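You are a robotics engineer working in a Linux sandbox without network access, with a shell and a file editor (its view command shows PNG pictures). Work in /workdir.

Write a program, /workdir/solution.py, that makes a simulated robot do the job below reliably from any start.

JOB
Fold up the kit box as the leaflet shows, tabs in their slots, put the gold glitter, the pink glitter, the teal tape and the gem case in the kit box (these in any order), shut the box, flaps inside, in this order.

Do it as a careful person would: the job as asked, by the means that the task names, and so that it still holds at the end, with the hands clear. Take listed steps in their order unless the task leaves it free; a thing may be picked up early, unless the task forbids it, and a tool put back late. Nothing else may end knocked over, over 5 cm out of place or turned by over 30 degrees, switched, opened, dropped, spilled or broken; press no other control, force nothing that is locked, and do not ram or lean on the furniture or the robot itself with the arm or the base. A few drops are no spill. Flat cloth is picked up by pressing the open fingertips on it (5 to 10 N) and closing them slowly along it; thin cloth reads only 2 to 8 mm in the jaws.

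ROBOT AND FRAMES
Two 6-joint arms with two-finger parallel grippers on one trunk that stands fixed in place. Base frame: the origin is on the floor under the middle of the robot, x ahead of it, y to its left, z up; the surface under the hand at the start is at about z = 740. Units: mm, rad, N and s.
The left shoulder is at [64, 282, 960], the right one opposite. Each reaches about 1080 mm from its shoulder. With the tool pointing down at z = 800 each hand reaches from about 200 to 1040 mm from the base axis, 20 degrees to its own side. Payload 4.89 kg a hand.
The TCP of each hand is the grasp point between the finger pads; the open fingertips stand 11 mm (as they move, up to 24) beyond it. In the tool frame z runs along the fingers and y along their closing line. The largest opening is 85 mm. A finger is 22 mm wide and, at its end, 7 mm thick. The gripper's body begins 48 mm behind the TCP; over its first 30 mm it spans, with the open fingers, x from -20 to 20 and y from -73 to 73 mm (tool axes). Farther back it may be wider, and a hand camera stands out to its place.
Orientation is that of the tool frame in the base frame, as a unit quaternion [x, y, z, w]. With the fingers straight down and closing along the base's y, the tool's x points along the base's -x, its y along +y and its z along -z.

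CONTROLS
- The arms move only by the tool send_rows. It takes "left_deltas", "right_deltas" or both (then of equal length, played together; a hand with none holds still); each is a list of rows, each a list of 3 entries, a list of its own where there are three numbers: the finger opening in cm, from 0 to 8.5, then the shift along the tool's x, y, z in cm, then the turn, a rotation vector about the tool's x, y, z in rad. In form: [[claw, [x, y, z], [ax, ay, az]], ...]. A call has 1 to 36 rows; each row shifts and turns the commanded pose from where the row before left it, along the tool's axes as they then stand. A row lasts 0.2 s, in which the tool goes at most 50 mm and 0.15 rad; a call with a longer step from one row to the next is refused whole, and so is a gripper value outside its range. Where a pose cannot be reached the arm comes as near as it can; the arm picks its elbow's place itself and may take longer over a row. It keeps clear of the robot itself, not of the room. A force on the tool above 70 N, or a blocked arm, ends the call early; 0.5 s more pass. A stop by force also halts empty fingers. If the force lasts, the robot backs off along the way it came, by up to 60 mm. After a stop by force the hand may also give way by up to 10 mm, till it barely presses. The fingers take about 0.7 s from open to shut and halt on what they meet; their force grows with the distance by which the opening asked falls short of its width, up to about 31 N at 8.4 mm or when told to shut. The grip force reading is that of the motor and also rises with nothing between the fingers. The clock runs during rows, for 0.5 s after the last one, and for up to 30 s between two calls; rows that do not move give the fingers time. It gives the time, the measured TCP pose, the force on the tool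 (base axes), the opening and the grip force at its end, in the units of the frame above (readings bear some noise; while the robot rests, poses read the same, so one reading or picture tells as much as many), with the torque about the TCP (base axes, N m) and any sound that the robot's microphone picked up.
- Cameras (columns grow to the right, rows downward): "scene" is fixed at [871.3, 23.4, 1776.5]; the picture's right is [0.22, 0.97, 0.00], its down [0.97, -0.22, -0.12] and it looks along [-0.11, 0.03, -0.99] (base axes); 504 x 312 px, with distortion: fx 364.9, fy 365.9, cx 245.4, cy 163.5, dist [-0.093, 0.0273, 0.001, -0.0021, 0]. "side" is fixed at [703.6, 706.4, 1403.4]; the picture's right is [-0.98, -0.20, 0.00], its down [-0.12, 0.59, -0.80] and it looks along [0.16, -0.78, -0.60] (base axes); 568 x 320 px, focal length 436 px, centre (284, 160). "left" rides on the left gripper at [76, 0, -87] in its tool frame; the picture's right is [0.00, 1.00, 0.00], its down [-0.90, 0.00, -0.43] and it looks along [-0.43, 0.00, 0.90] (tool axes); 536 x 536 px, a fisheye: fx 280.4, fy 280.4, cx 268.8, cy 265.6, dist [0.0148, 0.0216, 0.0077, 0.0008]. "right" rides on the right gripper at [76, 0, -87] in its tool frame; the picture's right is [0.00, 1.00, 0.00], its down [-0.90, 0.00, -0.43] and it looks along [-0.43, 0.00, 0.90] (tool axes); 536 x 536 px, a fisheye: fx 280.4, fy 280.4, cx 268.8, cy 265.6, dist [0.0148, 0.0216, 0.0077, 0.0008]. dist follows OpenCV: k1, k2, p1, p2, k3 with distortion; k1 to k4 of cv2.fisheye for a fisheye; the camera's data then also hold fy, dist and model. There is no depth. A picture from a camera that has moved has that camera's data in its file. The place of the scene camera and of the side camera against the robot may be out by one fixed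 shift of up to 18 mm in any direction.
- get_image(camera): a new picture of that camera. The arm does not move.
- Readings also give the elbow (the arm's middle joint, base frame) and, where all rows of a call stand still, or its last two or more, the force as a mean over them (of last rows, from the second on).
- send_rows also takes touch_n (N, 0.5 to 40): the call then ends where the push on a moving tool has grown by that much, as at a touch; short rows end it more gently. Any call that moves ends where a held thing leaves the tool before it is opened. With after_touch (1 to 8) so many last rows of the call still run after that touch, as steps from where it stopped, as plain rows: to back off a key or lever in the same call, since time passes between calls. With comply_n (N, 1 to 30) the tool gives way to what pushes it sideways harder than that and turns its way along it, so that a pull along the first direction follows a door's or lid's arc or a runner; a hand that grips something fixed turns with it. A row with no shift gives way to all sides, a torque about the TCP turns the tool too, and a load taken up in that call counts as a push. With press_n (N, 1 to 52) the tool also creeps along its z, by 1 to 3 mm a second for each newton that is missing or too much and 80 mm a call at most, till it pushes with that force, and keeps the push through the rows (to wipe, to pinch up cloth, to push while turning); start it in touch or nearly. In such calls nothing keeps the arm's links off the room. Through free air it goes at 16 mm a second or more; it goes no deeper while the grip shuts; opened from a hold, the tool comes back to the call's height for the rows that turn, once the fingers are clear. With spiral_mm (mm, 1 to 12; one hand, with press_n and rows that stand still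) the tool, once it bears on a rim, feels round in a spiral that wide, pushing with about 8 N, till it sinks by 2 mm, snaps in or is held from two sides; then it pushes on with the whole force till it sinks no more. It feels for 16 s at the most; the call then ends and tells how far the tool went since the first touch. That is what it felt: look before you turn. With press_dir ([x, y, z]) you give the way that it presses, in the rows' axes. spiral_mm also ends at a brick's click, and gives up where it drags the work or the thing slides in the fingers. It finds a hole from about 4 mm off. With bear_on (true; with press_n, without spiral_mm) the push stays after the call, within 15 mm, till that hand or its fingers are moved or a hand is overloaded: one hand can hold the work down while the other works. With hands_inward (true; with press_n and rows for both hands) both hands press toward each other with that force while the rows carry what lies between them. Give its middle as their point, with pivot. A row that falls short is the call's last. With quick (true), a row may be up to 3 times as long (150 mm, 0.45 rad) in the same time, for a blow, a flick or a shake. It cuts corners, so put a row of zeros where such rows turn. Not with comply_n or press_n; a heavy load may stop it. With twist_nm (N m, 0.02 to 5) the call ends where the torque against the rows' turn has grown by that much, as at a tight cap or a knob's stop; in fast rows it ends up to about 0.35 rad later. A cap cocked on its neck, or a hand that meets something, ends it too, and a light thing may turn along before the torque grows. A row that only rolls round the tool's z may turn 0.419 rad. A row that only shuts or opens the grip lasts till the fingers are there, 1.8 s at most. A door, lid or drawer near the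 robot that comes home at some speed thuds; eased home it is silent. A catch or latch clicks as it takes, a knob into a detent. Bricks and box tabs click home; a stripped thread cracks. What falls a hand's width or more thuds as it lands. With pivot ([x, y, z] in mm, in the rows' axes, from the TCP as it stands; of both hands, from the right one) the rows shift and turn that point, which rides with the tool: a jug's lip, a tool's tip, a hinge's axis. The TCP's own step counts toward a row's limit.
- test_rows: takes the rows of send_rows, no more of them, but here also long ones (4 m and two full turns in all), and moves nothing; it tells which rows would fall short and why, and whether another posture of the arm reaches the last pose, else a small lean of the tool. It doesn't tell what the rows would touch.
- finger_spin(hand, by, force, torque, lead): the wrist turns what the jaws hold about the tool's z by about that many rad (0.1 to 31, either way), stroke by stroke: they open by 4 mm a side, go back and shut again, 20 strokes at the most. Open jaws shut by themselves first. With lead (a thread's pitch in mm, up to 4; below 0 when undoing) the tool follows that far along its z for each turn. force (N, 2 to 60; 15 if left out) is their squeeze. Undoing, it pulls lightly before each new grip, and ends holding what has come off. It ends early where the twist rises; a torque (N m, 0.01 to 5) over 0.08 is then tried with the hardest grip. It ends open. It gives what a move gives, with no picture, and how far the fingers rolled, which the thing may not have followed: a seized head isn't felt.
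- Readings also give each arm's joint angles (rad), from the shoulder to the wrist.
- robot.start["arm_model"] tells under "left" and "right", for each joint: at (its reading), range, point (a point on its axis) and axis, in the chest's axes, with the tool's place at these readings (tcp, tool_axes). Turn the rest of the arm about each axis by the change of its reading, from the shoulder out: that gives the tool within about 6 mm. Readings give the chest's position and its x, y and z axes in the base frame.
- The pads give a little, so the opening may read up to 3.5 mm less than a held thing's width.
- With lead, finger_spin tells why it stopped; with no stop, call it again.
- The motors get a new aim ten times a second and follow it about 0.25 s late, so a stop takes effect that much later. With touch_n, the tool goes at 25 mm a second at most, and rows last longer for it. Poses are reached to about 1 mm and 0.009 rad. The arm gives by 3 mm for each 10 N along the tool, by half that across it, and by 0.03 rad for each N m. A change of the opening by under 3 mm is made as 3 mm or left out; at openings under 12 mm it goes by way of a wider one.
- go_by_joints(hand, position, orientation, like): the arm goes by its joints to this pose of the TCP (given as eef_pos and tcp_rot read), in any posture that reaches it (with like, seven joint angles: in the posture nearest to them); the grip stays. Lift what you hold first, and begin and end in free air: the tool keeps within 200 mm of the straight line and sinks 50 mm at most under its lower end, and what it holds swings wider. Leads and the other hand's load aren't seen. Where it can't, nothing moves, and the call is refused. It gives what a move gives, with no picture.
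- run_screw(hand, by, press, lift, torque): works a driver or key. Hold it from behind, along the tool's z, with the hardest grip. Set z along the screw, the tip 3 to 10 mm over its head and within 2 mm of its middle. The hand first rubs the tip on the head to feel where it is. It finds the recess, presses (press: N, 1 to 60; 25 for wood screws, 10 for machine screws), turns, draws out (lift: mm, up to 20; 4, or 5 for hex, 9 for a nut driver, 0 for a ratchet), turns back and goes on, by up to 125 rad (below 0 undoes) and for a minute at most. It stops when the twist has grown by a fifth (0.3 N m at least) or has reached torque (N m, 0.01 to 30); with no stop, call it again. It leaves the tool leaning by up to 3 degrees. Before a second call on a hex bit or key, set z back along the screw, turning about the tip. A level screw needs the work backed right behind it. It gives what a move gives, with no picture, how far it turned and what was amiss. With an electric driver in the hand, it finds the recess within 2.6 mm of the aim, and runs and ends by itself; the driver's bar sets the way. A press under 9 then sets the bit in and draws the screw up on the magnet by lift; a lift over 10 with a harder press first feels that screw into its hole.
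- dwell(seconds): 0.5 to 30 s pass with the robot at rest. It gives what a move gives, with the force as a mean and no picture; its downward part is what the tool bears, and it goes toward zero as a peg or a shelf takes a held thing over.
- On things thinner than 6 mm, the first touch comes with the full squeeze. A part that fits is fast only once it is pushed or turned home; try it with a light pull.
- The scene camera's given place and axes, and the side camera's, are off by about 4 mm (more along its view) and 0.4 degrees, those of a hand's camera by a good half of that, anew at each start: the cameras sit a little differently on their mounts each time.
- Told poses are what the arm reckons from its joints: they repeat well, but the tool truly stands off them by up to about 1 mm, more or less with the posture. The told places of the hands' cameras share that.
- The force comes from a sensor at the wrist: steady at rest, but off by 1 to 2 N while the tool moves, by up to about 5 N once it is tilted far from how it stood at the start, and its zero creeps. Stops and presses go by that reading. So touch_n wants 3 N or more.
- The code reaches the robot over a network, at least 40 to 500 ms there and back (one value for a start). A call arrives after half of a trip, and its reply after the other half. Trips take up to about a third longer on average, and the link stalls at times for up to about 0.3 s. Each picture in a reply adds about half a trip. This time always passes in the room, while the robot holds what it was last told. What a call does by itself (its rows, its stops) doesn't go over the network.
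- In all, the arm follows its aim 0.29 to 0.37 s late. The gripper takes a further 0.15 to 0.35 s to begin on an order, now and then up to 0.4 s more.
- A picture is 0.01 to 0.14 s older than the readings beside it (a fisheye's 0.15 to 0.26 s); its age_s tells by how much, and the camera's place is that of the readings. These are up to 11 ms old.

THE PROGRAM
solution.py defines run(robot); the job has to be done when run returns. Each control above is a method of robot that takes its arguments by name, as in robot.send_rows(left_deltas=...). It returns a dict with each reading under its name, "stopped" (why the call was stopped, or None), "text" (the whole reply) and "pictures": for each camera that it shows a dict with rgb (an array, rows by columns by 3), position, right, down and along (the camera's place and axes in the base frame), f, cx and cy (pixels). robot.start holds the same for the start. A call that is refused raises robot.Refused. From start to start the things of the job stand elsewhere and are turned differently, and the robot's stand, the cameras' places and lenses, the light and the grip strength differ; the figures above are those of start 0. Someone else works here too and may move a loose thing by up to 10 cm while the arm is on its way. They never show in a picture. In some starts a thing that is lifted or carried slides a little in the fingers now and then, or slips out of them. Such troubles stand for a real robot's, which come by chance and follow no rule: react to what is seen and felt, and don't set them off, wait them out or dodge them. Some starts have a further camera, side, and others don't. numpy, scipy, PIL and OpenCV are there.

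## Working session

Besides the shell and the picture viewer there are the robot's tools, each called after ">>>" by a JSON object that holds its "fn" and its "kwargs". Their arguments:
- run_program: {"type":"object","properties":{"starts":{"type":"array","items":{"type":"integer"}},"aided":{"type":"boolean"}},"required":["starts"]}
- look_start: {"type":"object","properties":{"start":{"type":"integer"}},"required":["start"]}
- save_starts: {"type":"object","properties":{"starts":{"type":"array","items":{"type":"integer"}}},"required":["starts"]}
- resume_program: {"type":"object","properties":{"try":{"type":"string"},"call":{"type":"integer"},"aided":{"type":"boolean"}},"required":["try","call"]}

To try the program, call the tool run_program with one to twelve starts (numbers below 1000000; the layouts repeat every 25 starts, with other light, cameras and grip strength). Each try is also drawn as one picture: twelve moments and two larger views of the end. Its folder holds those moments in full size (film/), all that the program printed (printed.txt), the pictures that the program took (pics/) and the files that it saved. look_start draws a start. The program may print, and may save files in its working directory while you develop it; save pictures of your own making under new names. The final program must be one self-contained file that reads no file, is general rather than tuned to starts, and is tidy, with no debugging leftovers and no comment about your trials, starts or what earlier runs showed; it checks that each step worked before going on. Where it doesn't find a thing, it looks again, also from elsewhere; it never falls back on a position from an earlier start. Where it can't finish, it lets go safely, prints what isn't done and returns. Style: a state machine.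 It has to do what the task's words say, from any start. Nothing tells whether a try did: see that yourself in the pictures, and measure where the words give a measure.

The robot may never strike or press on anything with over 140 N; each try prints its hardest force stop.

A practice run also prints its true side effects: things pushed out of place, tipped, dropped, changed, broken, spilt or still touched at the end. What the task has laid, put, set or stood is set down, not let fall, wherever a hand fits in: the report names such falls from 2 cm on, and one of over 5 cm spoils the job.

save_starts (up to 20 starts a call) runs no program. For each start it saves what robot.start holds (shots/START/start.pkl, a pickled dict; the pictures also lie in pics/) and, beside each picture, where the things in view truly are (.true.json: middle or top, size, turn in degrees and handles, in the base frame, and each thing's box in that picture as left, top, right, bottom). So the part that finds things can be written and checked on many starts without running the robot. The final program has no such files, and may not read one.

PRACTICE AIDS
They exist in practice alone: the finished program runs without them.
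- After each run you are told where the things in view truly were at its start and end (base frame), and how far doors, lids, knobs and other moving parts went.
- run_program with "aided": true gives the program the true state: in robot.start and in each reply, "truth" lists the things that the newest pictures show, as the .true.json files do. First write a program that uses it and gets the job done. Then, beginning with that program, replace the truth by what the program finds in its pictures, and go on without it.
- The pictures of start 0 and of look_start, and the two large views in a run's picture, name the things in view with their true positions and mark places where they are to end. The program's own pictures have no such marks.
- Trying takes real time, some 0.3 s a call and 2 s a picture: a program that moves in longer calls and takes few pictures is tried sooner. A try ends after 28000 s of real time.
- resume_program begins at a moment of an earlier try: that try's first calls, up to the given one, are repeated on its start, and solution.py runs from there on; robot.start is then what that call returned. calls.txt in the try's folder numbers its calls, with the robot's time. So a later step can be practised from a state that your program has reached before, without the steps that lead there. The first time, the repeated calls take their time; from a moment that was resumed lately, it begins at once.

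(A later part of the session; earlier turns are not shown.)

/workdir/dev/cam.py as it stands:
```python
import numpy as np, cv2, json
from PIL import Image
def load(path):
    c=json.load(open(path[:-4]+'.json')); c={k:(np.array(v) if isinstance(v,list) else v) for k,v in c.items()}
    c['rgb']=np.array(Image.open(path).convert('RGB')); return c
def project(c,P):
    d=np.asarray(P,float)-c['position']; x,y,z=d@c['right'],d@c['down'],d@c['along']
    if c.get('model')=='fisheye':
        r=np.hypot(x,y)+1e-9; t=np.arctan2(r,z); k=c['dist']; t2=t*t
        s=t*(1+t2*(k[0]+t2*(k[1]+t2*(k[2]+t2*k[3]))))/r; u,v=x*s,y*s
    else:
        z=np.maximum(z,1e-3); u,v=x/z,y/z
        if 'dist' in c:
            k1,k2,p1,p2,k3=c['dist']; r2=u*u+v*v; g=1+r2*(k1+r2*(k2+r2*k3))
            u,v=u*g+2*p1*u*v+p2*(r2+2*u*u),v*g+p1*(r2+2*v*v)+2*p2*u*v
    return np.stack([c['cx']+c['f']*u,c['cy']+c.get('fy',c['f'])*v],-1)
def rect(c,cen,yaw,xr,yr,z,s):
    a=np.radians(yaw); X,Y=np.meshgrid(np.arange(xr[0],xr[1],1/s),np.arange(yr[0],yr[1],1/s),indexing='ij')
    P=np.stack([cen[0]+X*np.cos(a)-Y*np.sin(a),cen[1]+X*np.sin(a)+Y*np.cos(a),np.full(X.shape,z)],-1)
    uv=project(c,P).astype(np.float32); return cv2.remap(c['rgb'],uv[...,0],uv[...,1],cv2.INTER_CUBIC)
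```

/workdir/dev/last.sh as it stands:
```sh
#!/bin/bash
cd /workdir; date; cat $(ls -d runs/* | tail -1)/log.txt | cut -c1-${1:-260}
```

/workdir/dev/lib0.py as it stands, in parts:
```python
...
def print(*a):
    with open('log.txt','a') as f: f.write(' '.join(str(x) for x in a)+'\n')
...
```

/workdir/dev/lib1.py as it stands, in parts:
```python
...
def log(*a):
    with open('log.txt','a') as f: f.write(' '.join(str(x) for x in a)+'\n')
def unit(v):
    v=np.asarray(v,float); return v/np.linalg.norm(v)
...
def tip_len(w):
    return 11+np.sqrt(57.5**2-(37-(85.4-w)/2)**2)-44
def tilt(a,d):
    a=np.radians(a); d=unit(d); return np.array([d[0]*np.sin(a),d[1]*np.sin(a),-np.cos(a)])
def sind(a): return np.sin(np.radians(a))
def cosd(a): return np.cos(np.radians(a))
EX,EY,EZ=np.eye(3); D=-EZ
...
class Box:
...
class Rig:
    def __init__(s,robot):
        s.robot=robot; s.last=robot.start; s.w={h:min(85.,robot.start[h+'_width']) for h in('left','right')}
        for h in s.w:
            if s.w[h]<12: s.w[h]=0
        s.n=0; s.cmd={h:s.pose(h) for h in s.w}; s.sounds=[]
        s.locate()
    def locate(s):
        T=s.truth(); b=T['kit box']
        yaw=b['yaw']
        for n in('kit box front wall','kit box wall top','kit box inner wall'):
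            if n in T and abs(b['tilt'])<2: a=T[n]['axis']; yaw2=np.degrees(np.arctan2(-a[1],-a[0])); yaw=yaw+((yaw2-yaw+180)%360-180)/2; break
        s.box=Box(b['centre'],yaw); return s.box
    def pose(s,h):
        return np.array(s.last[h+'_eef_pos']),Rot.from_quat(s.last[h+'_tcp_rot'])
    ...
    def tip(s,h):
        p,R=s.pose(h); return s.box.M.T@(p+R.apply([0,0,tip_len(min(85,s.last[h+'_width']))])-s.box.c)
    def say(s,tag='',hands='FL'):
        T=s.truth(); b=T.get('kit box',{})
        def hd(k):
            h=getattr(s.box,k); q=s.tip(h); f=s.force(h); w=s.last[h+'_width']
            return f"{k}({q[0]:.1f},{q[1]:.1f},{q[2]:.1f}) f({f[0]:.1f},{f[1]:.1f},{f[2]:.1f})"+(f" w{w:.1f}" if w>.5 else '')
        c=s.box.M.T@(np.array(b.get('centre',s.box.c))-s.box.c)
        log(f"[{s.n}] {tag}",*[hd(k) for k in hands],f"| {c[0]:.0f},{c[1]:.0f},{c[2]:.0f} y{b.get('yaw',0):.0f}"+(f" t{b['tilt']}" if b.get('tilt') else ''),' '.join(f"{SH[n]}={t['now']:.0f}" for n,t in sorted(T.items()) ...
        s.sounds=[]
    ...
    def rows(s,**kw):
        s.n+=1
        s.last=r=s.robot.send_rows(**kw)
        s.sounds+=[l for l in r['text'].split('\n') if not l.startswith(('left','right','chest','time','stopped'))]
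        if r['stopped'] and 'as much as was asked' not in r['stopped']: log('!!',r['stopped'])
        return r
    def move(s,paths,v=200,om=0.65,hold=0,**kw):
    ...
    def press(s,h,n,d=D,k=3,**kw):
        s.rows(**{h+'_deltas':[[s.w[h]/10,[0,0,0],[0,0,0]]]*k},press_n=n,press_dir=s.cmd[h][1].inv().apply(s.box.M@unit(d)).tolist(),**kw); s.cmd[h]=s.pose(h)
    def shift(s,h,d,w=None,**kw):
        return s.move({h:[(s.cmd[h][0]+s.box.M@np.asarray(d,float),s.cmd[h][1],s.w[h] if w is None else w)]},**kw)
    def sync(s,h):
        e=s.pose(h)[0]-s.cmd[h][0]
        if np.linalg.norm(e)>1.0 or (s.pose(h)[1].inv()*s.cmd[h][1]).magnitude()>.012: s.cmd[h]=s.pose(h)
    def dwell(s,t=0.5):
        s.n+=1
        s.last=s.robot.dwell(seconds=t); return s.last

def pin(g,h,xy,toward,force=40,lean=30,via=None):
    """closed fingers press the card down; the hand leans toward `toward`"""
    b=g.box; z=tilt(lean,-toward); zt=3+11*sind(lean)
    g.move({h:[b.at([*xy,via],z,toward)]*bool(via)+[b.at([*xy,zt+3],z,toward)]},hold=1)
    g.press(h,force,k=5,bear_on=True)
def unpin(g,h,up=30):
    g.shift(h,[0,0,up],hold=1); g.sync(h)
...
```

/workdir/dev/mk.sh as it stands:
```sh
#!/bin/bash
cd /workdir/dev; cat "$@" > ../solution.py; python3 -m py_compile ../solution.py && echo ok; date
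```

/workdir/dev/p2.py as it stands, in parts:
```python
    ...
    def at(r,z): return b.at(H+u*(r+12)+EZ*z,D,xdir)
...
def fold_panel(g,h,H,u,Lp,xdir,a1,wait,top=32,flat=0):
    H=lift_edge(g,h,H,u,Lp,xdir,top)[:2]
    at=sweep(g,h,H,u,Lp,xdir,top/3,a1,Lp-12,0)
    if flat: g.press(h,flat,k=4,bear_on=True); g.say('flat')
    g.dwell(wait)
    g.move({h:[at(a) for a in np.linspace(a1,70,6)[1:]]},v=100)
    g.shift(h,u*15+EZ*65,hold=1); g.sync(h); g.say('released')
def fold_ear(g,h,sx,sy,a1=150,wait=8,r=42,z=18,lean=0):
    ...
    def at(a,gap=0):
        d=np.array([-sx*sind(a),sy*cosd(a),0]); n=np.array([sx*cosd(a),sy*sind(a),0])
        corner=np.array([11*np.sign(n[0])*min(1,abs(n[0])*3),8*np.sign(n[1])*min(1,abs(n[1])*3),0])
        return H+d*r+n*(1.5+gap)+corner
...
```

```bash
/workdir/dev/last.sh | sed -E 's/ (FW|IW|LFE|RFE|LS|RS|WT)=[0-9]+//g'; tail -7 /workdir/runs/021_start0/calls.txt
```

```text
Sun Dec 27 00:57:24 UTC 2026
[0] start F(-1.3,-64.0,25.9) f(0.3,0.6,0.1) w9.5 L(50.3,98.8,100.3) f(0.7,-1.8,-0.3) | 0,0,2 y-5 RBE=-5  
[1] down F(-1.2,-64.0,25.9) f(0.4,-0.1,0.2) w9.5 L(92.5,103.1,90.2) f(0.5,-1.3,0.3) | 0,0,2 y-5 RBE=-5  
0.999, -0.001, 0.003]
right_contact_force: [0.4, -0.1, 0.2]
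right_moment: [0.06, 0.03, 0.02]
right_width: 9.5
right_finger_force: 30.6
right_joint angles: [0.115, 0.81, 0.0, 1.36, 2.176, 1.573, 0.206]
right_elbow: [365.0, -377.7, 1252.9]
left joints allow a turn about the tool's z of: [3.142, -2.793]
chest position: [0.2, -0.0, 960.0]
chest axes: [[1.0, 0.0, 0.0], [0.0, 1.0, 0.0], [0.0, 0.0, 1.0]]
[3] ear 0 F(-1.4,-63.3,29.9) f(2.4,3.8,6.2) w9.5 L(101.8,105.4,44.8) f(-0.5,0.6,40.4) | 0,0,4 y-5 t2 BW=2 RBE=-13  
[4] ear 20 F(-1.4,-63.2,30.2) f(1.1,3.2,7.7) w9.5 L(89.4,111.0,42.3) f(4.5,-0.2,37.8) | 0,0,4 y-5 t2 BW=2 RBE=3  
[5] ear 40 F(-2.0,-66.0,29.7) f(-3.2,-4.6,7.4) w9.5 L(81.5,111.2,41.7) f(15.1,11.4,35.4) | -2,-3,3 y-4 t2 BW=2 RBE=3  
[6] ear 60 F(-3.4,-69.1,28.2) f(-8.0,-14.3,6.0) w9.5 L(74.3,107.3,42.3) f(17.2,25.8,36.0) | -3,-6,3 y-4 t1 BW=2 RBE=3  
85 190.2 s send_rows
86 191.3 s send_rows
87 191.4 s get_image
88 193.9 s send_rows
89 195.2 s send_rows
90 196.5 s send_rows
91 197.8 s send_rows
```

```bash
cd /workdir/dev; cat > e6.py <<'EOF'
def run(robot):
    g=Rig(robot); b=g.box; F,L=b.F,b.L; h=L; g.w[F]=0
    Z=tilt(15,-EY); orig=g.rows
    def rows(**kw):
        log(np.round(np.array([r[1] for r in kw['left_deltas']]),2).tolist()); return orig(**kw)
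    g.rows=rows
    r_=g.move({h:[b.at([121,105,85],Z),b.at([121,105,18],Z)]},hold=1); g.say('down'); log(r_['text']); log({k:v for k,v in r_.items() if k not in('text','truth') and not k.startswith(('left_','right_'))})
    r_=g.dwell(1); g.say('later')
EOF
./mk.sh lib1.py p2.py e6.py
```

```text
ok
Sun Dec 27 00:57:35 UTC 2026
```

>>> {"fn": "resume_program", "kwargs": {"try": "020_start0", "call": 85, "aided": true}}

```text
start 0: the program ran to its end; ended at 193 s after 2 calls; force stops 0; side effects: kb box front is still touched; kb box inner is still touched; picture: runs/022_start0/film.png
truly, at the start (base frame, mm): kit box middle [772.0, -138.0, 741.0], turned -3.0 degrees; gold glitter middle [981.0, 127.0, 758.0], turned -88.0 degrees; kit box inside top [772.0, -136.0, 743.0], turned -3.0 degrees; pink glitter middle [986.0, -23.0, 758.0], turned -88.0 degrees; teal tape middle [983.0, 52.0, 757.0], turned -88.0 degrees; gem case middle [988.0, -103.0, 757.0], turned -88.0 degrees; kit box left front ear middle [656.0, -225.0, 741.0], turned to -0.0 degrees (shut 90.0, open 0.0); kit box inner wall middle [764.0, -286.0, 741.0], turned to -0.0 degrees (shut 90.0, open 0.0); kit box wall top middle [766.0, -258.0, 741.0], turned to -0.0 degrees (shut 90.0, open 0.0); kit box front wall middle [767.0, -230.0, 741.0], turned to -0.0 degrees (shut 90.0, open 0.0); kit box left side middle [660.0, -132.0, 741.0], turned to -0.0 degrees (shut 90.0, open 0.0); kit box right front ear middle [879.0, -236.0, 741.0], turned to -0.0 degrees (shut 90.0, open 0.0); kit box left back ear middle [665.0, -41.0, 741.0], turned to 0.0 degrees (shut 90.0, open 0.0); kit box back wall middle [777.0, -46.0, 741.0], turned to -0.0 degrees (shut 90.0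, open 0.0); kit box lid flap middle [785.0, 122.0, 741.0], turned to 0.0 degrees (shut 90.0, open 0.0); kit box right side middle [883.0, -144.0, 741.0], turned to -0.0 degrees (shut 90.0, open 0.0)
truly, at the end (base frame, mm): kit box middle [780.0, -140.0, 742.0], turned -5.0 degrees; gold glitter middle [981.0, 127.0, 758.0], turned -88.0 degrees; kit box inside top [780.0, -139.0, 743.0], turned -5.0 degrees; pink glitter middle [986.0, -23.0, 758.0], turned -88.0 degrees; teal tape middle [983.0, 52.0, 757.0], turned -88.0 degrees; gem case middle [988.0, -103.0, 757.0], turned -88.0 degrees; kit box wall top middle [774.0, -203.0, 791.0], turned to 92.9 degrees (shut 90.0, open 0.0); kit box front wall middle [774.0, -207.0, 767.0], turned to 89.6 degrees (shut 90.0, open 0.0); kit box inner wall middle [774.0, -200.0, 767.0], turned to 87.6 degrees (shut 90.0, open 0.0); kit box left front ear middle [717.0, -198.0, 767.0], turned to 89.6 degrees (shut 90.0, open 0.0); kit box right front ear middle [831.0, -209.0, 767.0], turned to 89.6 degrees (shut 90.0, open 0.0); kit box right back ear middle [877.0, -58.0, 766.0], turned to -5.0 degrees (shut 90.0, open 0.0); kit box left side middle [694.0, -132.0, 767.0], turned to 89.8 degrees (shut 90.0, open 0.0); kit box right side middle [866.0, -148.0, 767.0], turned to 89.8 degrees (shut 90.0, open 0.0); kit box right lid wing middle [897.0, 31.0, 741.0], turned to 0.0 degrees (shut 90.0, open 0.0); kit box back wall middle [788.0, -49.0, 741.0], turned to 0.0 degrees (shut 90.0, open 0.0)
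truly, parts that move: kit box left front ear turns from 90 (shut) to 0 (open) degrees: -0 at the start, -0 to 89.6 on the way, 89.6 at the end; kit box inner wall turns from 90 (shut) to 0 (open) degrees: -0 at the start, -0 to 87.6 on the way, 87.6 at the end; kit box wall top turns from 90 (shut) to 0 (open) degrees: -0 at the start, -0 to 93.1 on the way, 92.9 at the end; kit box front wall turns from 90 (shut) to 0 (open) degrees: -0 at the start, -0 to 89.6 on the way, 89.6 at the end; kit box left side turns from 90 (shut) to 0 (open) degrees: -0 at the start, -0 to 89.8 on the way, 89.8 at the end; kit box right front ear turns from 90 (shut) to 0 (open) degrees: -0 at the start, -0 to 89.6 on the way, 89.6 at the end; kit box left back ear turns from 90 (shut) to 0 (open) degrees: 0 at the start, -0.4 to 0 on the way, -0.4 at the end; kit box back wall turns from 90 (shut) to 0 (open) degrees: -0 at the start, -0.4 to 0.1 on the way, 0 at the end
```

```bash
/workdir/dev/last.sh 700 | sed -E 's/ (FW|IW|LFE|RFE|LS|RS|WT)=[0-9]+//g'; tail -3 /workdir/runs/022_start0/calls.txt
```

```text
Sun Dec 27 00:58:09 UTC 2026
[[-3.54, 0.49, 0.65], [-3.54, 0.5, 0.65], [0.0, 0.87, 3.24], [0.0, 0.87, 3.24], [0.0, 0.0, 0.0]]
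[1] down F(-1.2,-64.0,25.9) f(0.4,-0.1,0.2) w9.5 L(92.5,103.1,90.2) f(0.5,-1.3,0.3) | 0,0,2 y-5 RBE=-5  
time: 191.3
left_eef_pos: [881.8, -39.3, 853.6]
left_tcp_rot: [0.042, 0.991, -0.13, -0.006]
left_contact_force: [0.4, -1.3, 0.3]
left_moment: [0.21, 0.04, 0.0]
left_width: 0.0
left_finger_force: 25.1
left_joint angles: [0.302, 1.412, 0.0, 0.021, 1.489, 1.316, 0.223]
left_elbow: [458.8, 288.9, 1026.9]
left hand out of reach, approached as far as the arm can: row 2 (row 2: joint 3 at its end (1 is at the shoulder); short by 30.0 mm and 0.0 rad)
right_eef_pos: [773.0, -203.6, 790.4]
right_tcp_rot: [0.045, 0.999, -0.001, 0.003]
right_contact_force: [0.4, -0.1, 0.2]
right_moment: [0.06, 0.03, 0.02]
right_width: 9.5
right_finger_force: 30.6
right_joint angles: [0.115, 0.81, 0.0, 1.36, 2.176, 1.573, 0.206]
right_elbow: [365.0, -377.7, 1252.9]
left joints allow a turn about the tool's z of: [3.142, -2.793]
chest position: [0.2, -0.0, 960.0]
chest axes: [[1.0, 0.0, 0.0], [0.0, 1.0, 0.0], [0.0, 0.0, 1.0]]
{'stopped': None, 'time': 191.3, 'left hand out of reach, approached as far as the arm can': 'row 2 (row 2: joint 3 at its end (1 is at the shoulder); short by 30.0 mm and 0.0 rad)', "left joints allow a turn about the tool's z of": [3.142, -2.793], 'chest position': [0.2, -0.0, 960.0], 'chest axes': [[1.0, 0.0, 0.0], [0.0, 1.0, 0.0], [0.0, 0.0, 1.0]], 'pictures': {}}
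[2] later F(-1.2,-64.0,25.9) f(0.2,-0.2,0.3) w9.5 L(92.2,102.9,90.8) f(0.4,-1.3,0.4) | 0,0,2 y-5 RBE=-5  
85 190.2 s send_rows
86 191.3 s send_rows
87 192.8 s dwell
```

```bash
cd /workdir; python3 -c "
import pickle,numpy as np,json
for n in range(25):
    s=pickle.load(open(f'shots/{n}/start.pkl','rb'))
    if n==0:
        for h in('left','right'):
            m=s['arm_model'][h]; print(h,json.dumps(m)[:1100])
    T={t['name']:t for t in json.load(open(f'shots/{n}/pics/000_scene.true.json'))} if 0 else None
    print(n,s['chest position'],s['chest axes'][0],s['left_eef_pos'],s['right_eef_pos'],list(s['pictures']))
" | cut -c1-1200; head -c 700 shots/0/pics/000_scene.true.json
```

```text
left {"at": [-0.03299, 0.27367, 0.0, 1.48301, 1.75632, 1.57062, -0.03264], "range": [[-2.96706, 2.96706], [-1.65806, 1.95477], [0.0, 0.0], [0.03491, 2.86234], [-1.15192, 4.76475], [-2.96706, 2.96706], [-3.05433, 3.05433]], "point": [[60.0, 420.0, 0.0], [64.6, 282.1, 0.0], [64.6, 282.1, 0.0], [175.1, 416.8, 409.2], [560.1, 429.5, 336.7], [564.3, 302.6, 336.7], [664.2, 305.9, 236.7]], "axis": [[0.0, 0.0, -1.0], [-0.0331, 0.9995, 0.0], [0.0, 0.0, 0.0], [-0.0331, 0.9995, 0.0], [0.0331, -0.9995, 0.0], [0.9995, 0.0331, -0.0004], [0.0004, 0.0001, 1.0]], "slides": [false, false, false, false, false, false, false], "tcp": [664.1, 305.9, 94.6], "tool_axes": [[-1.0, -0.0004, 0.0004], [-0.0004, 1.0, -0.0001], [-0.0004, -0.0001, -1.0]]}
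right {"at": [-0.01972, 0.25011, 0.0, 1.67796, 1.92841, 1.57115, -0.0199], "range": [[-2.96706, 2.96706], [-1.65806, 1.95477], [0.0, 0.0], [0.03491, 2.86234], [-1.15192, 4.76475], [-2.96706, 2.96706], [-3.05433, 3.05433]], "point": [[60.0, -420.0, 0.0], [62.7, -282.0, 0.0], [62.7, -282.0, 0.0], [165.3, -415.1, 411.8], [532.5, -422.3, 274.7], [535.0, -295.4, 274.7], [635.0, -297.4, 174.7]], "axis": [[0.0, 0.0, 1.0], [0.0198, 0.9998, 0.0], [0.0, 0.0, 0.0], [0.0198, 0.9998, 0.0], [-0.0198, -0.9998, 0.0], [-0.9998, 0.0198, -0.0005], [0.0005, -0.0003, -1.0]], "slides": [false, false, false, false, false, false, false], "tcp": [635.1, -297.4, 32.7], "tool_axes": [[-1.0, -0.0002, -0.0005], [-0.0002, 1.0, -0.0003], [0.0005, -0.0003, -1.0]]}
0 [0.2, -0.0, 960.0] [1.0, 0.0, 0.0] [664.1, 305.8, 1054.7] [635.2, -297.5, 992.7] ['scene', 'right', 'left', 'side']
1 [-0.2, 0.2, 960.0] [1.0, 0.0, 0.0] [557.1, 243.6, 1067.6] [585.8, -212.9, 1059.7] ['scene', 'right', 'left', 'side']
2 [-0.1, 0.1, 960.0] [1.0, 0.0, 0.0] [595.4, 307.4, 979.8] [671.2, -323.8, 1020.4] ['scene', 'right', 'left', 'side']
3 [-0.2, -0.2, 960.1] [1.0, 0.0, 0.0] [535.8, 164.7, 1014.0] [519.5, -210.7, 1070.8] ['scene', 'right', 'left', 'side']
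4 [-0.2, -0.0, 960.0] [1.0, 0.0, 0.0] [495.1, 262.0, 1073.8] [594.2, -264.1, 1067.4] ['scene', 'right', 'left', 'side']
5 [0.0, -0.0, 960.0] [1.0, 0.0, 0.0] [512.3, 227.4, 1022.2] [518.5, -212.4, 1075.5] ['scene', 'right', 'left', 'side']
6 [0.1, 0.0, 960.0] [1.0, 0.0, 0.0] [581.0, 188.6, 1060.3] [674.7, -392.5, 989.1] ['scene', 'right', 'left', 'side']
7 [0.0, 0.1, 960.1] [1.0, -0.0002, 0.0] [614.0, 149.1, 1009.8] [656.3, -399.2, 1013.7] ['scene', 'right', 'left', 'side']
8 [0.1, 0.2, 960.1] [1.0, 0.0, 0.0] [561.2, 225.4, 1016.1] [669.0, -302.0, 1020.3] ['scene', 'right', 'left', 'side']
9 [0.0, -0.0, 960.1] [1.0, 0.0, 0.0] [574.7, 218.6, 1040.8] [518.0, -213.9, 1079.3] ['scene', 'right', 'left', 'side']
10 [-0.1, 0.0, 960.1] [1.0, 0.0, 0.0] [569.8, 195.2, 1076.0] [537.0, -161.6, 1031.2] ['scene', 'right', 'left', 'side']
11 [-0.3, 0.2, 960.0] [1.0, 0.0, 0.0] [685.5, 317.0, 1015.3] [655.6, -349.5, 1074.5] ['scene', 'right', 'left', 'side']
12 [-0.1, -0.1, 960.1] [1.0, 0.0, 0.0] [619.1, 223.9, 1078.6] [629.2, -393.9, 1002.2] ['scene', 'right', 'left', 'side']
13 [0.0, -0.1, 960.0] [1.0, 0.0, 0.0] [674.6, 199.3, 1026.6] [694.4, -355.2, 1064.5] ['scene', 'right', 'left', 'side']
14 [-0.0, -0.1, 960.0] [1.0, 0.0, 0.0] [543.3, 250.6, 1038.3] [528.2, -187.5, 1073.8] ['scene', 'right', 'left', 'side']
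15 [0.1, -0.0, 960.0] [1.0, 0.0, 0.0] [571.3, 304.8, 1058.9] [532.3, -176.5, 1025.2] ['scene', 'right', 'left', 'side']
16 [0.2, -0.1, 960.0] [1.0, 0.0, 0.0] [614.3, 293.8, 1000.7] [710.1, -357.7, 1026.0] ['scene', 'right', 'left', 'side']
17 [0.0, -0.0, 960.1] [1.0, 0.0, 0.0] [541.5, 249.0, 999.7] [627.3, -393.3, 993.5] ['scene', 'right', 'left', 'side']
18 [0.1, 0.0, 960.1] [1.0, 0.0, 0.0] [693.1, 311.7, 1058.6] [627.2, -294.4, 1045.2] ['scene', 'right', 'left', 'side']
19 [0.1, 0.0, 960.1] [1.0, 0.0, 0.0] [616.2, 272.8, 1054.4] [723.5, -339.5, 987.1] ['scene', 'right', 'left', 'side']
20 [0.0, -0.0, 960.1] [1.0, 0.0, 0.0] [519.4, 210.2, 1029.2] [538.9, -154.2, 1041.4] ['scene', 'right', 'left', 'side']
21 [0.3, 0.0, 960.0] [1.0, 0.0, 0.0] [687.4, 279.1, 1041.7] [530.7, -278.9, 985.4] ['scene', 'right', 'left', 'side']
22 [-0.0, -0.1, 960.1] [1.0, 0.0, 0.0] [502.4, 247.7, 1023.0] [699.7, -324.3, 1011.4] ['scene', 'right', 'left', 'side']
23 [0.1, 0.1, 959.9] [1.0, 0.0, 0.0] [539.6, 264.2, 1030.0] [687.7, -224.3, 974.0] ['scene', 'right', 'left', 'side']
24 [-0.2, 0.0, 960.1] [1.0, 0.0, 0.0] [647.0, 425.4, 1041.5] [585.9, -116.9, 1060.8] ['scene', 'right', 'left', 'side']
{"time_s": 0.0, "things": [{"name": "kit box", "centre": [772.0, -138.0, 741.0], "size": [173.0, 133.0, 3.0], "yaw": -3.0, "tilt": 0, "foot_top_z": [740.0, 743.0], "box": [156, 149, 212, 218]}, {"name": "gold glitter", "centre": [981.0, 127.0, 758.0], "size": [38.0, 38.0, 20.0], "yaw": -88.0, "tilt": 0, "foot_top_z": [748.0, 768.0], "box": [284, 228, 299, 243]}, {"name": "kit box inside", "top": [772.0, -136.0, 743.0], "size": [146.0, 96.0], "yaw": -3.0}, {"name": "pink glitter", "centre": [986.0, -23.0, 758.0], "size": [38.0, 38.0, 20.0], "yaw": -88.0, "tilt": 0, "foot_top_z": [748.0, 768.0], "box": [232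, 242, 246, 257]}, {"name": "teal tape", "centre": [983.0, 52.0, 757.0], "size": [42.0, 
```

```bash
cd /workdir; cat > dev/layouts.py <<'EOF'
import sys; sys.path.insert(0,'dev')
from cam import *
from PIL import ImageDraw
def truth(n):
    T={}
    for c in('scene','side','left','right'):
        try:
            for t in json.load(open(f'shots/{n}/pics/000_{c}.true.json'))['things']: T.setdefault(t['name'],t)
        except FileNotFoundError: pass
    return T
if __name__=='__main__':
    s=.3; tiles=[]
    for n in range(25):
        c=load(f'shots/{n}/pics/000_scene.png'); im=rect(c,(0,0),0,(480,1150),(-620,440),740,s).copy()
        P=lambda x,y:(int((y+620)*s),int((x-480)*s))
        for y in(420,-420): cv2.circle(im,P(60,y),int(915*s),(0,0,255),1)
        cv2.line(im,P(600,-620),P(600,440),(255,0,0),1); cv2.line(im,P(480,0),P(1150,0),(255,0,0),1)
        cv2.putText(im,str(n),(3,18),0,.6,(0,255,0),2); tiles.append(im)
        T=truth(n); b=T['kit box']; o=[]
        for k in('gold glitter','teal tape','pink glitter','gem case'):
            x,y,_=T[k]['centre']; o.append(f"({x:.0f},{y:.0f}) {min(np.hypot(x-60,y-420),np.hypot(x-60,y+420)):.0f}")
        print(n,b['centre'][:2],b['yaw'],*o,T['gem case']['yaw'])
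    tiles+=[tiles[0]*0]*3
    Image.fromarray(np.vstack([np.hstack(tiles[i:i+4]) for i in range(0,28,4)])).save('v/a.png')
EOF
python3 dev/layouts.py
```

```text
0 [772.0, -138.0] -3.0 (981,127) 966 (983,52) 994 (986,-23) 1008 (988,-103) 981 -88.0
1 [773.0, -92.0] 168.0 (987,189) 955 (981,114) 971 (976,40) 992 (970,-40) 986 -94.0
2 [786.0, -73.0] 6.0 (999,135) 981 (996,60) 1003 (994,-15) 1018 (991,-95) 986 -92.0
3 [774.0, -114.0] -17.0 (1002,64) 1007 (993,-11) 1019 (984,-85) 983 (975,-164) 950 -97.0
4 [799.0, -6.0] 9.0 (1020,170) 992 (1020,95) 1014 (1020,20) 1040 (1020,-60) 1025 -90.0
5 [728.0, 87.0] -9.0 (979,210) 943 (981,135) 964 (982,60) 990 (984,-20) 1007 -89.0
6 [744.0, -83.0] -7.0 (962,115) 952 (961,40) 978 (960,-35) 979 (959,-115) 949 -91.0
7 [809.0, -320.0] 71.0 (797,-8) 844 (855,-56) 874 (912,-105) 908 (973,-156) 950 -40.0
8 [773.0, -130.0] 162.0 (960,112) 951 (976,39) 992 (992,-34) 1009 (1009,-113) 997 -78.0
9 [733.0, -111.0] -158.0 (996,92) 992 (992,17) 1015 (988,-57) 996 (983,-137) 965 -93.0
10 [799.0, -33.0] -1.0 (1026,-59) 1031 (1021,16) 1042 (1016,91) 1011 (1011,171) 983 94.0
11 [781.0, -86.0] 7.0 (976,136) 959 (975,61) 983 (974,-14) 1000 (972,-94) 969 -91.0
12 [775.0, -196.0] -154.0 (975,-99) 970 (969,-25) 991 (963,50) 976 (956,130) 942 95.0
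13 [729.0, -75.0] 178.0 (954,116) 944 (956,41) 973 (959,-34) 978 (962,-114) 952 -88.0
14 [754.0, 87.0] 1.0 (970,95) 966 (969,20) 993 (967,-55) 978 (966,-135) 950 -91.0
15 [759.0, -45.0] -147.0 (991,196) 958 (993,121) 980 (995,47) 1007 (997,-33) 1014 -88.0
16 [754.0, -62.0] 6.0 (958,119) 947 (961,44) 976 (965,-31) 985 (969,-110) 960 -87.0
17 [756.0, -118.0] -8.0 (990,96) 985 (993,21) 1015 (995,-54) 1004 (998,-134) 981 -88.0
18 [775.0, -107.0] 11.0 (982,116) 971 (983,41) 998 (985,-34) 1002 (986,-114) 975 -89.0
19 [767.0, -54.0] 20.0 (954,117) 944 (956,42) 972 (959,-33) 979 (961,-113) 952 -88.0
20 [771.0, 28.0] 24.0 (987,184) 957 (982,109) 973 (977,34) 995 (972,-46) 986 -94.0
21 [781.0, -253.0] 26.0 (994,128) 979 (1005,54) 1013 (1017,-21) 1037 (1029,-100) 1020 -81.0
22 [768.0, -88.0] 17.0 (988,127) 973 (986,53) 996 (984,-22) 1006 (982,-102) 975 -91.0
23 [774.0, -11.0] 8.0 (968,78) 970 (973,153) 951 (978,228) 938 (984,308) 931 86.0
24 [736.0, 21.0] -19.0 (962,129) 948 (972,203) 937 (982,278) 933 (992,357) 934 82.0
```

View /workdir/v/a.png

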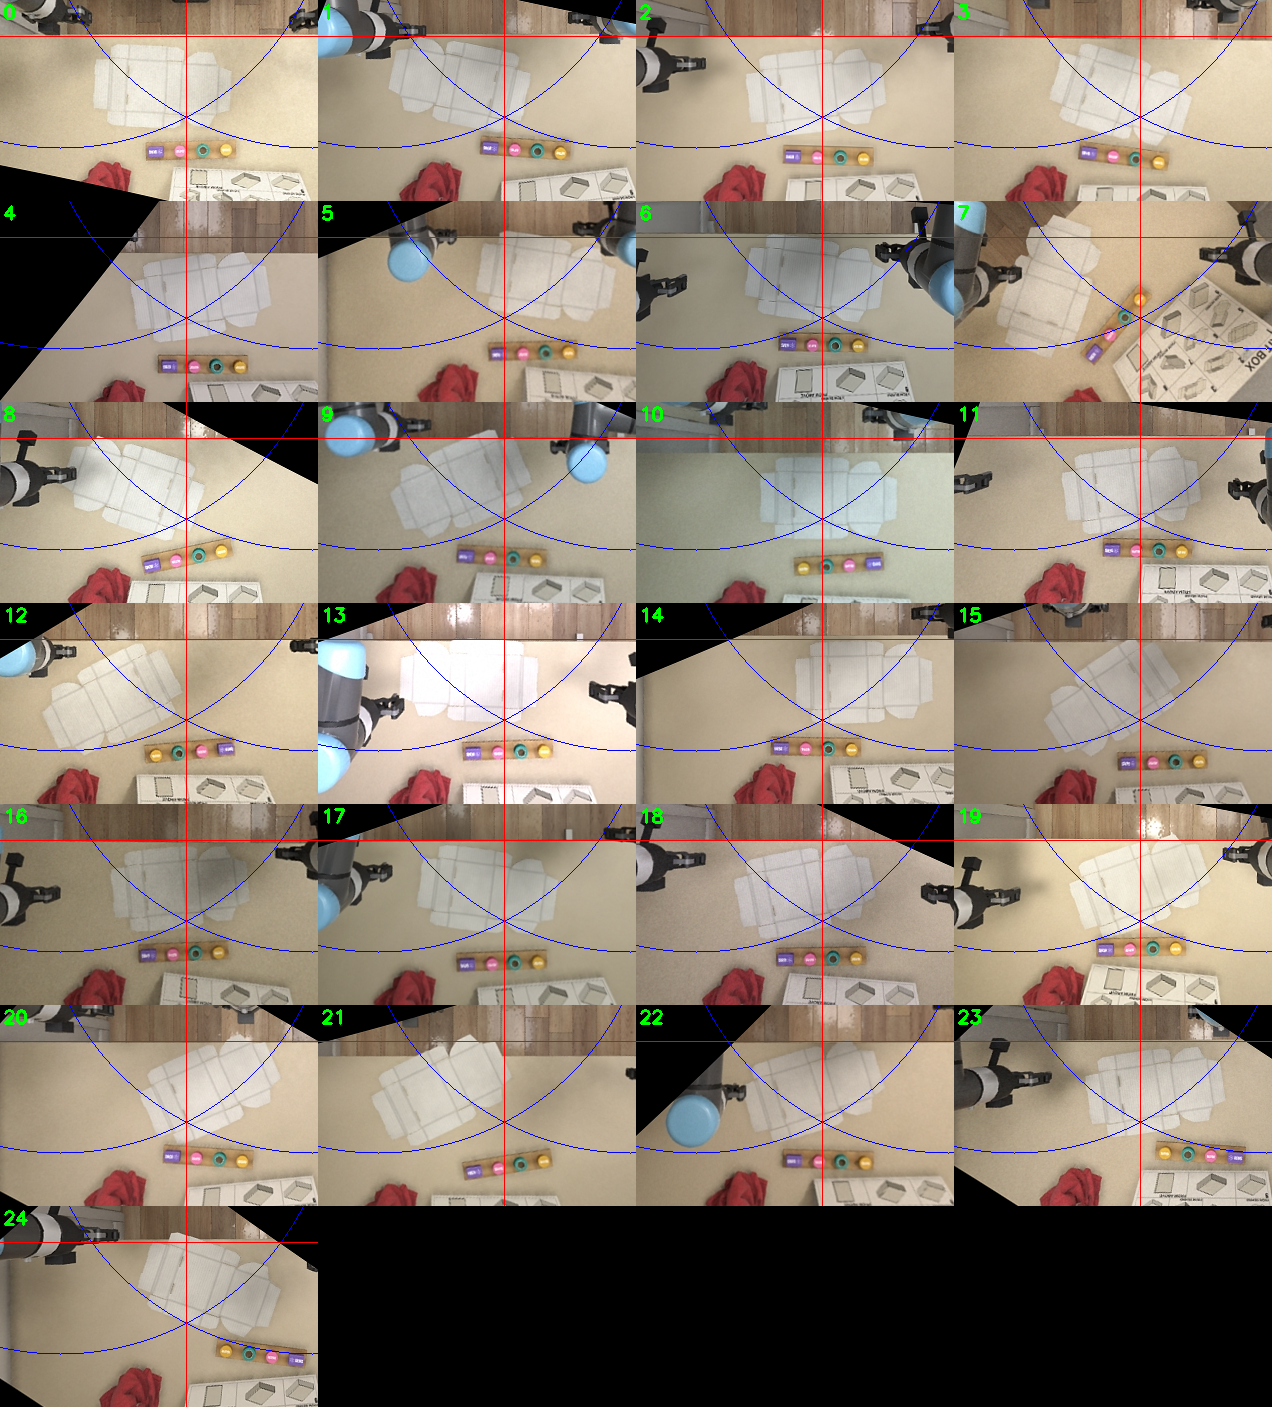

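```bash
cd /workdir/dev; python3 - <<'EOF'
s=open('lib1.py').read()
s=s.replace("""if not l.startswith(('left','right','chest','time','stopped'))]""","""if not l.startswith(('left','right','chest','time','stopped','stops so'))]
        for k in r:
            if 'out of reach' in k: log('!!',k,r[k]); raise RuntimeError(k)""")
s=s.replace("""        s.sounds=[]
    def pic""","""        s.sounds=[]
    def reach(s,h,pose):
        p,R=pose[:2]; sg=1 if h=='left' else -1; z=R.apply(EZ); q=p-242.1*z-[60,420*sg,960]
        a=np.arctan2(q[1],q[0])+sg*np.arcsin(134/np.hypot(*q[:2])); e=np.array([np.cos(a),np.sin(a),0]); n=np.cross(EZ,e)
        q=q-100*unit(np.cross(z,n)); return np.hypot(q@e,q[2])
    def pic""")
open('lib1.py','w').write(s)
EOF
cat > e6.py <<'EOF'
def run(robot):
    g=Rig(robot); b=g.box; F,L=b.F,b.L; g.w[F]=0
    log(g.reach(L,g.pose(L)),g.last['left_joint angles'][3],g.reach(F,g.pose(F)),g.last['right_joint angles'][3])
    t=g.tip(F); nb=Box((745,-105),0)
    g.move({F:[nb.at(t+EZ*1-EZ*(tip_len(9.5)-tip_len(0))*0,D,-EX,0)]},v=50,hold=1); g.shift(F,[0,0,-1.5],hold=1); b=g.locate(); g.say('carried'); log(b.c)
    for sx in(1,-1): fold_ear(g,L,sx,1,a1=155,lean=15)
    g.shift(F,[0,0,0],w=30,hold=3); g.shift(F,[0,0,70])
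    g.move({L:[b.at([-146,110,90]),b.at([-146,240,90])]})
    pin(g,F,(0,160),-EY,via=90,lean=20); g.say('pin')
    for sx in(-1,1):
        b=g.locate()
        g.move({L:[b.at([g.tip(L)[0],240,95]),b.at([sx*146,240,95])]})
        fold_panel(g,L,(sx*82,198),sx*EX,43.5,-EX,160,10)
    b=g.locate()
    g.move({L:[b.at([120,260,95]),b.at([0,303,95],D,EY)]})
    fold_panel(g,L,(0,239.6),EY,42.4,EY,170,25,flat=8)
    unpin(g,F,95); g.say('unpin')
    g.pic('side','L')
EOF
./mk.sh lib1.py p2.py e6.py
```

```text
ok
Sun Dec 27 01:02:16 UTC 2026
```

>>> {"fn": "resume_program", "kwargs": {"try": "020_start0", "call": 85, "aided": true}}

```text
start 0: the program ran to its end; ended at 354 s after 55 calls; force stops 0; side effects: none; picture: runs/023_start0/film.png
truly, at the start (base frame, mm): kit box middle [772.0, -138.0, 741.0], turned -3.0 degrees; gold glitter middle [981.0, 127.0, 758.0], turned -88.0 degrees; kit box inside top [772.0, -136.0, 743.0], turned -3.0 degrees; pink glitter middle [986.0, -23.0, 758.0], turned -88.0 degrees; teal tape middle [983.0, 52.0, 757.0], turned -88.0 degrees; gem case middle [988.0, -103.0, 757.0], turned -88.0 degrees; kit box left front ear middle [656.0, -225.0, 741.0], turned to -0.0 degrees (shut 90.0, open 0.0); kit box inner wall middle [764.0, -286.0, 741.0], turned to -0.0 degrees (shut 90.0, open 0.0); kit box wall top middle [766.0, -258.0, 741.0], turned to -0.0 degrees (shut 90.0, open 0.0); kit box front wall middle [767.0, -230.0, 741.0], turned to -0.0 degrees (shut 90.0, open 0.0); kit box left side middle [660.0, -132.0, 741.0], turned to -0.0 degrees (shut 90.0, open 0.0); kit box right front ear middle [879.0, -236.0, 741.0], turned to -0.0 degrees (shut 90.0, open 0.0); kit box left back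 ear middle [665.0, -41.0, 741.0], turned to 0.0 degrees (shut 90.0, open 0.0); kit box back wall middle [777.0, -46.0, 741.0], turned to -0.0 degrees (shut 90.0, open 0.0); kit box lid flap middle [785.0, 122.0, 741.0], turned to 0.0 degrees (shut 90.0, open 0.0); kit box right side middle [883.0, -144.0, 741.0], turned to -0.0 degrees (shut 90.0, open 0.0)
truly, at the end (base frame, mm): kit box middle [748.0, -106.0, 742.0], turned -1.0 degrees; gold glitter middle [981.0, 127.0, 758.0], turned -88.0 degrees; kit box inside top [748.0, -104.0, 743.0], turned -1.0 degrees; pink glitter middle [986.0, -23.0, 758.0], turned -88.0 degrees; teal tape middle [983.0, 52.0, 757.0], turned -88.0 degrees; gem case middle [988.0, -103.0, 757.0], turned -88.0 degrees; kit box lid flap middle [751.0, 129.0, 762.0], turned to 103.6 degrees (shut 90.0, open 0.0); kit box lid middle [750.0, 73.0, 741.0], turned to 0.1 degrees (shut 90.0, open 0.0); kit box left lid wing middle [669.0, 76.0, 760.0], turned to 93.9 degrees (shut 90.0, open 0.0); kit box back wall middle [749.0, -14.0, 742.0], turned to -0.1 degrees (shut 90.0, open 0.0); kit box right lid wing middle [831.0, 75.0, 760.0], turned to 93.7 degrees (shut 90.0, open 0.0); kit box left back ear middle [690.0, -42.0, 767.0], turned to 90.6 degrees (shut 90.0, open 0.0); kit box right back ear middle [808.0, -43.0, 767.0], turned to 90.1 degrees (shut 90.0, open 0.0); kit box left side middle [662.0, -105.0, 767.0], turned to 89.6 degrees (shut 90.0, open 0.0); kit box right side middle [835.0, -107.0, 767.0], turned to 89.6 degrees (shut 90.0, open 0.0); kit box wall top middle [748.0, -169.0, 791.0], turned to 91.0 degrees (shut 90.0, open 0.0)
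truly, parts that move: kit box left front ear turns from 90 (shut) to 0 (open) degrees: -0 at the start, -0 to 89.6 on the way, 89.6 at the end; kit box inner wall turns from 90 (shut) to 0 (open) degrees: -0 at the start, -0 to 88.2 on the way, 88.2 at the end; kit box wall top turns from 90 (shut) to 0 (open) degrees: -0 at the start, -0 to 93.1 on the way, 91 at the end; kit box front wall turns from 90 (shut) to 0 (open) degrees: -0 at the start, -0 to 89.6 on the way, 89.4 at the end; kit box left side turns from 90 (shut) to 0 (open) degrees: -0 at the start, -0 to 89.8 on the way, 89.6 at the end; kit box right front ear turns from 90 (shut) to 0 (open) degrees: -0 at the start, -0 to 89.6 on the way, 89.6 at the end; kit box left back ear turns from 90 (shut) to 0 (open) degrees: 0 at the start, -0.4 to 153.3 on the way, 90.6 at the end; kit box back wall turns from 90 (shut) to 0 (open) degrees: -0 at the start, -0.4 to 0.1 on the way, -0.1 at the end
```

```bash
/workdir/dev/last.sh | sed -E 's/ (FW|IW|LFE|RFE|LS|RS|WT)=[0-9]+//g'; tail -1 /workdir/runs/023_start0/calls.txt
```

```text
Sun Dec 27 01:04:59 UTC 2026
781.7385131826425 0.59 635.7274781407456 1.36
[2] carried F(-0.9,-63.9,25.8) f(-0.2,-0.6,2.4) w9.5 L(93.8,58.9,100.4) f(0.5,-1.9,-0.1) | 0,0,2 y0 RBE=-5  
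[ 745. -105.  740.]
[4] ear 155 F(-0.9,-63.7,25.7) f(0.7,0.0,2.5) w9.5 L(56.0,34.3,17.0) f(-0.3,-0.5,0.1) | 0,0,2 y0 RBE=152  
[7] released F(-1.0,-63.8,25.6) f(0.6,-0.2,2.4) w9.5 L(59.6,90.1,84.8) f(0.7,-2.0,0.8) | 0,0,2 y0 RBE=90  
[9] ear 155 F(-1.1,-64.0,25.7) f(-0.2,-1.0,2.3) w9.5 L(-56.4,34.5,17.6) f(0.7,-0.7,0.1) | 0,0,2 y0 LBE=153 RBE=90  
[12] released F(-1.1,-63.8,25.6) f(0.7,0.6,2.4) w9.5 L(-59.7,91.3,84.5) f(-0.4,-0.5,-0.2) | 0,0,2 y0 LBE=91  
[17] pin F(0.8,160.2,5.7) f(-10.7,-4.3,39.8) L(-146.5,241.0,90.5) f(-0.3,-1.6,0.3) | 0,0,1 y0 LBE=91 RBE=90  
[23] edge r=32.3 z0=-0.4 F(2.5,160.2,6.0) f(-3.5,-2.5,39.4) L(-131.9,198.6,-0.2) f(-15.1,1.7,4.9) | 2,0,2 y0 LBE=91 RBE=90  
[24] lifted F(4.7,160.3,5.8) f(2.6,-2.1,37.7) L(-122.8,198.8,22.5) f(-16.2,2.0,5.9) | 4,0,2 y-1 LBE=91 LW=34 RBE=90  
[25] let go F(4.7,160.3,5.8) f(1.9,-2.6,40.1) L(-147.2,198.1,1.1) f(-0.6,-0.8,1.2) | 4,0,2 y-1 LBE=91 LW=11 RBE=90  
[26] swept 160 F(4.8,160.3,5.8) f(2.4,-2.7,39.8) L(-58.2,198.3,14.7) f(-1.4,-0.7,4.0) | 4,0,2 y-1 LBE=91 LW=157 RBE=90  
[29] released F(4.7,160.3,5.8) f(2.1,-2.6,40.3) L(-119.6,198.1,95.9) f(0.4,-0.9,-0.1) | 4,0,2 y-1 LBE=91 LW=94 RBE=90  
[34] edge r=34.5 z0=-0.4 F(-1.5,160.6,5.8) f(-1.4,-2.4,41.3) L(133.4,199.6,1.3) f(16.7,-1.5,0.6) | 0,0,2 y-1 LBE=91 LW=94 RBE=90 RW=2  
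[35] lifted F(-1.8,160.7,5.8) f(-1.8,-2.4,41.5) L(124.4,199.7,25.8) f(13.7,0.1,5.6) | 0,0,2 y0 LBE=91 LW=94 RBE=90 RW=39  
[36] let go F(-1.8,160.8,5.8) f(-1.4,-2.2,41.2) L(146.3,198.5,1.0) f(1.1,-0.4,1.2) | 0,0,2 y0 LBE=91 LW=94 RBE=90 RW=15  
[37] swept 160 F(-1.7,160.7,5.8) f(-1.6,-2.4,41.2) L(60.1,199.1,16.0) f(3.4,-0.5,3.8) | 0,0,2 y0 LBE=91 LW=94 RBE=90 RW=157  
[40] released F(-1.6,160.8,5.8) f(-1.6,-2.4,41.4) L(120.1,197.8,95.5) f(0.1,-1.1,-0.5) | 0,0,2 y0 LBE=91 LW=94 RBE=90 RW=94  
[45] edge r=33.4 z0=-0.3 F(0.6,160.9,5.8) f(-1.2,-2.8,40.8) L(-0.1,293.1,-0.2) f(-1.5,17.8,4.8) | 0,0,2 y0 LBE=91 LW=94 RBE=90 RW=94  
[46] lifted F(1.0,159.7,5.7) f(-0.6,-4.8,40.5) L(0.6,284.5,24.3) f(-1.9,20.3,9.8) | -1,-1,2 y-1 LBE=91 LW=94 FL=36 RBE=90 RW=94  
[47] let go F(1.0,159.6,5.7) f(-1.1,-4.4,41.3) L(-0.7,303.6,1.1) f(0.6,-0.4,0.8) | -1,-1,2 y-1 LBE=91 LW=94 FL=13 RBE=90 RW=94  
[48] swept 170 F(0.9,159.6,5.8) f(-1.7,-6.8,40.0) L(0.8,221.3,10.7) f(1.7,6.0,6.1) | 0,-1,2 y-1 LBE=91 LW=94 FL=164 RBE=90 RW=94  
[49] flat F(0.9,159.6,5.8) f(-1.6,-6.8,40.2) L(1.0,220.8,9.7) f(0.8,5.0,6.8) | 0,-1,2 y-1 LBE=91 LW=94 FL=165 RBE=90 RW=94  
[52] released F(1.2,159.7,5.7) f(0.3,-4.5,40.9) L(-1.1,278.5,89.8) f(0.4,-1.0,-0.2) | 0,-1,2 y-1 LBE=91 LW=94 FL=104 RBE=90 RW=94  
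[53] unpin F(-3.3,160.5,77.9) f(1.4,-0.4,-1.4) L(-0.2,278.5,88.8) f(0.5,-0.4,-0.3) | -1,-1,2 y-1 LBE=91 LW=94 FL=104 RBE=90 RW=94  
140 354.2 s get_image
```

```bash
cd /workdir/dev; cat >> p2.py <<'EOF'
def raise_back(g):
    b=g.box; F,L=b.F,b.L
    def W(a,w,up=0):
        return b.at([-81,66.5+125*cosd(a)-(20+up)*sind(a),1.5+125*sind(a)+(20+up)*cosd(a)],tilt(20-a,-EY),EY,w)
    g.move({F:[b.at([0,-63,85],D,-EX,30)],L:[W(0,30,70)]})
    g.move({F:[b.at([0,-63,25],D,-EX,30)],L:[W(0,30)]},hold=1)
    g.w[F]=g.w[L]=0; g.move({F:[(*g.cmd[F],0)],L:[(*g.cmd[L],0)]},hold=3); g.say('pinched')
    k=tip_len(0)-tip_len(30)
    g.move({L:[W(a,0,-k) for a in(0,10,20,30,40)]},v=60,hold=1); g.say('40')
    g.move({L:[W(a,0,-k) for a in(30,20)]},v=60,hold=1); g.say('20')
    g.shift(L,[0,0,0],w=30,hold=3); g.say('open'); g.shift(L,[0,0,70])
    push_lid(g,12,True)
    g.dwell(5)
    g.move({L:[lid_end(b,a) for a in np.linspace(90,40,6)]+[b.at([0,260,130],D,EY)]},v=100,hold=1); g.say('released')
def lid_end(b,a): return b.at([0,66.5+174.5*cosd(a)+11,max(3,174*sind(a)-22)],D,EY)
def push_lid(g,a0,first=False):
    b=g.box; L=b.L
    p=lid_end(b,a0)
    if first: g.move({L:[b.at([0,270,g.tip(L)[2]],D,EY),b.at([0,270,10],D,EY)]})
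    g.move({L:[lid_end(b,a) for a in np.linspace(a0,50,5)]},v=60,hold=1); g.say('50')
    g.move({L:[lid_end(b,a) for a in np.linspace(60,95,5)]},v=60,hold=1); g.say('95')
def shut(g):
    b=g.box; F,L=b.F,b.L
    g.shift(F,[0,0,0],w=30,hold=3); g.shift(F,[0,0,55])
    Z=tilt(30,EY)
    g.move({F:[b.at([0,-60,75],Z,-EX),b.at([0,-60,60],Z,-EX)]},hold=1); g.sync(F); g.press(F,18,k=5,bear_on=True); g.say('pin')
    g.move({L:[b.at([0,230,90],D,EY)]}); push_lid(g,38)
    def A(p,r): return b.at([0,66.5-r*sind(p)+1.5*cosd(p)+11,51.5+r*cosd(p)+1.5*sind(p)],D,EY)
    for ps in((15,25),(35,45),(55,),(62,),(68,),(74,)):
        g.move({L:[A(p,np.interp(p,[10,50],[100,85])) for p in ps]},v=50,hold=1); g.say(f'lid {ps[-1]}')
    g.pic('side')
    g.shift(F,[0,-25,25],hold=1); g.sync(F); g.say('F off')
    for p in(80,86,90):
        g.move({L:[A(p,85)]},v=30,hold=1); g.say(f'lid {p}')
    g.press(L,10,k=4,bear_on=True); g.say('pressed'); g.dwell(10); g.say('held')
    unpin(g,L,60); g.say('off'); g.dwell(10); g.say('later'); g.pic('side','L','F')
EOF
cat > e6.py <<'EOF'
def run(robot):
    g=Rig(robot)
    raise_back(g); shut(g)
EOF
./mk.sh lib1.py p2.py e6.py
```

```text
ok
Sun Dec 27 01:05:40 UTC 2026
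```

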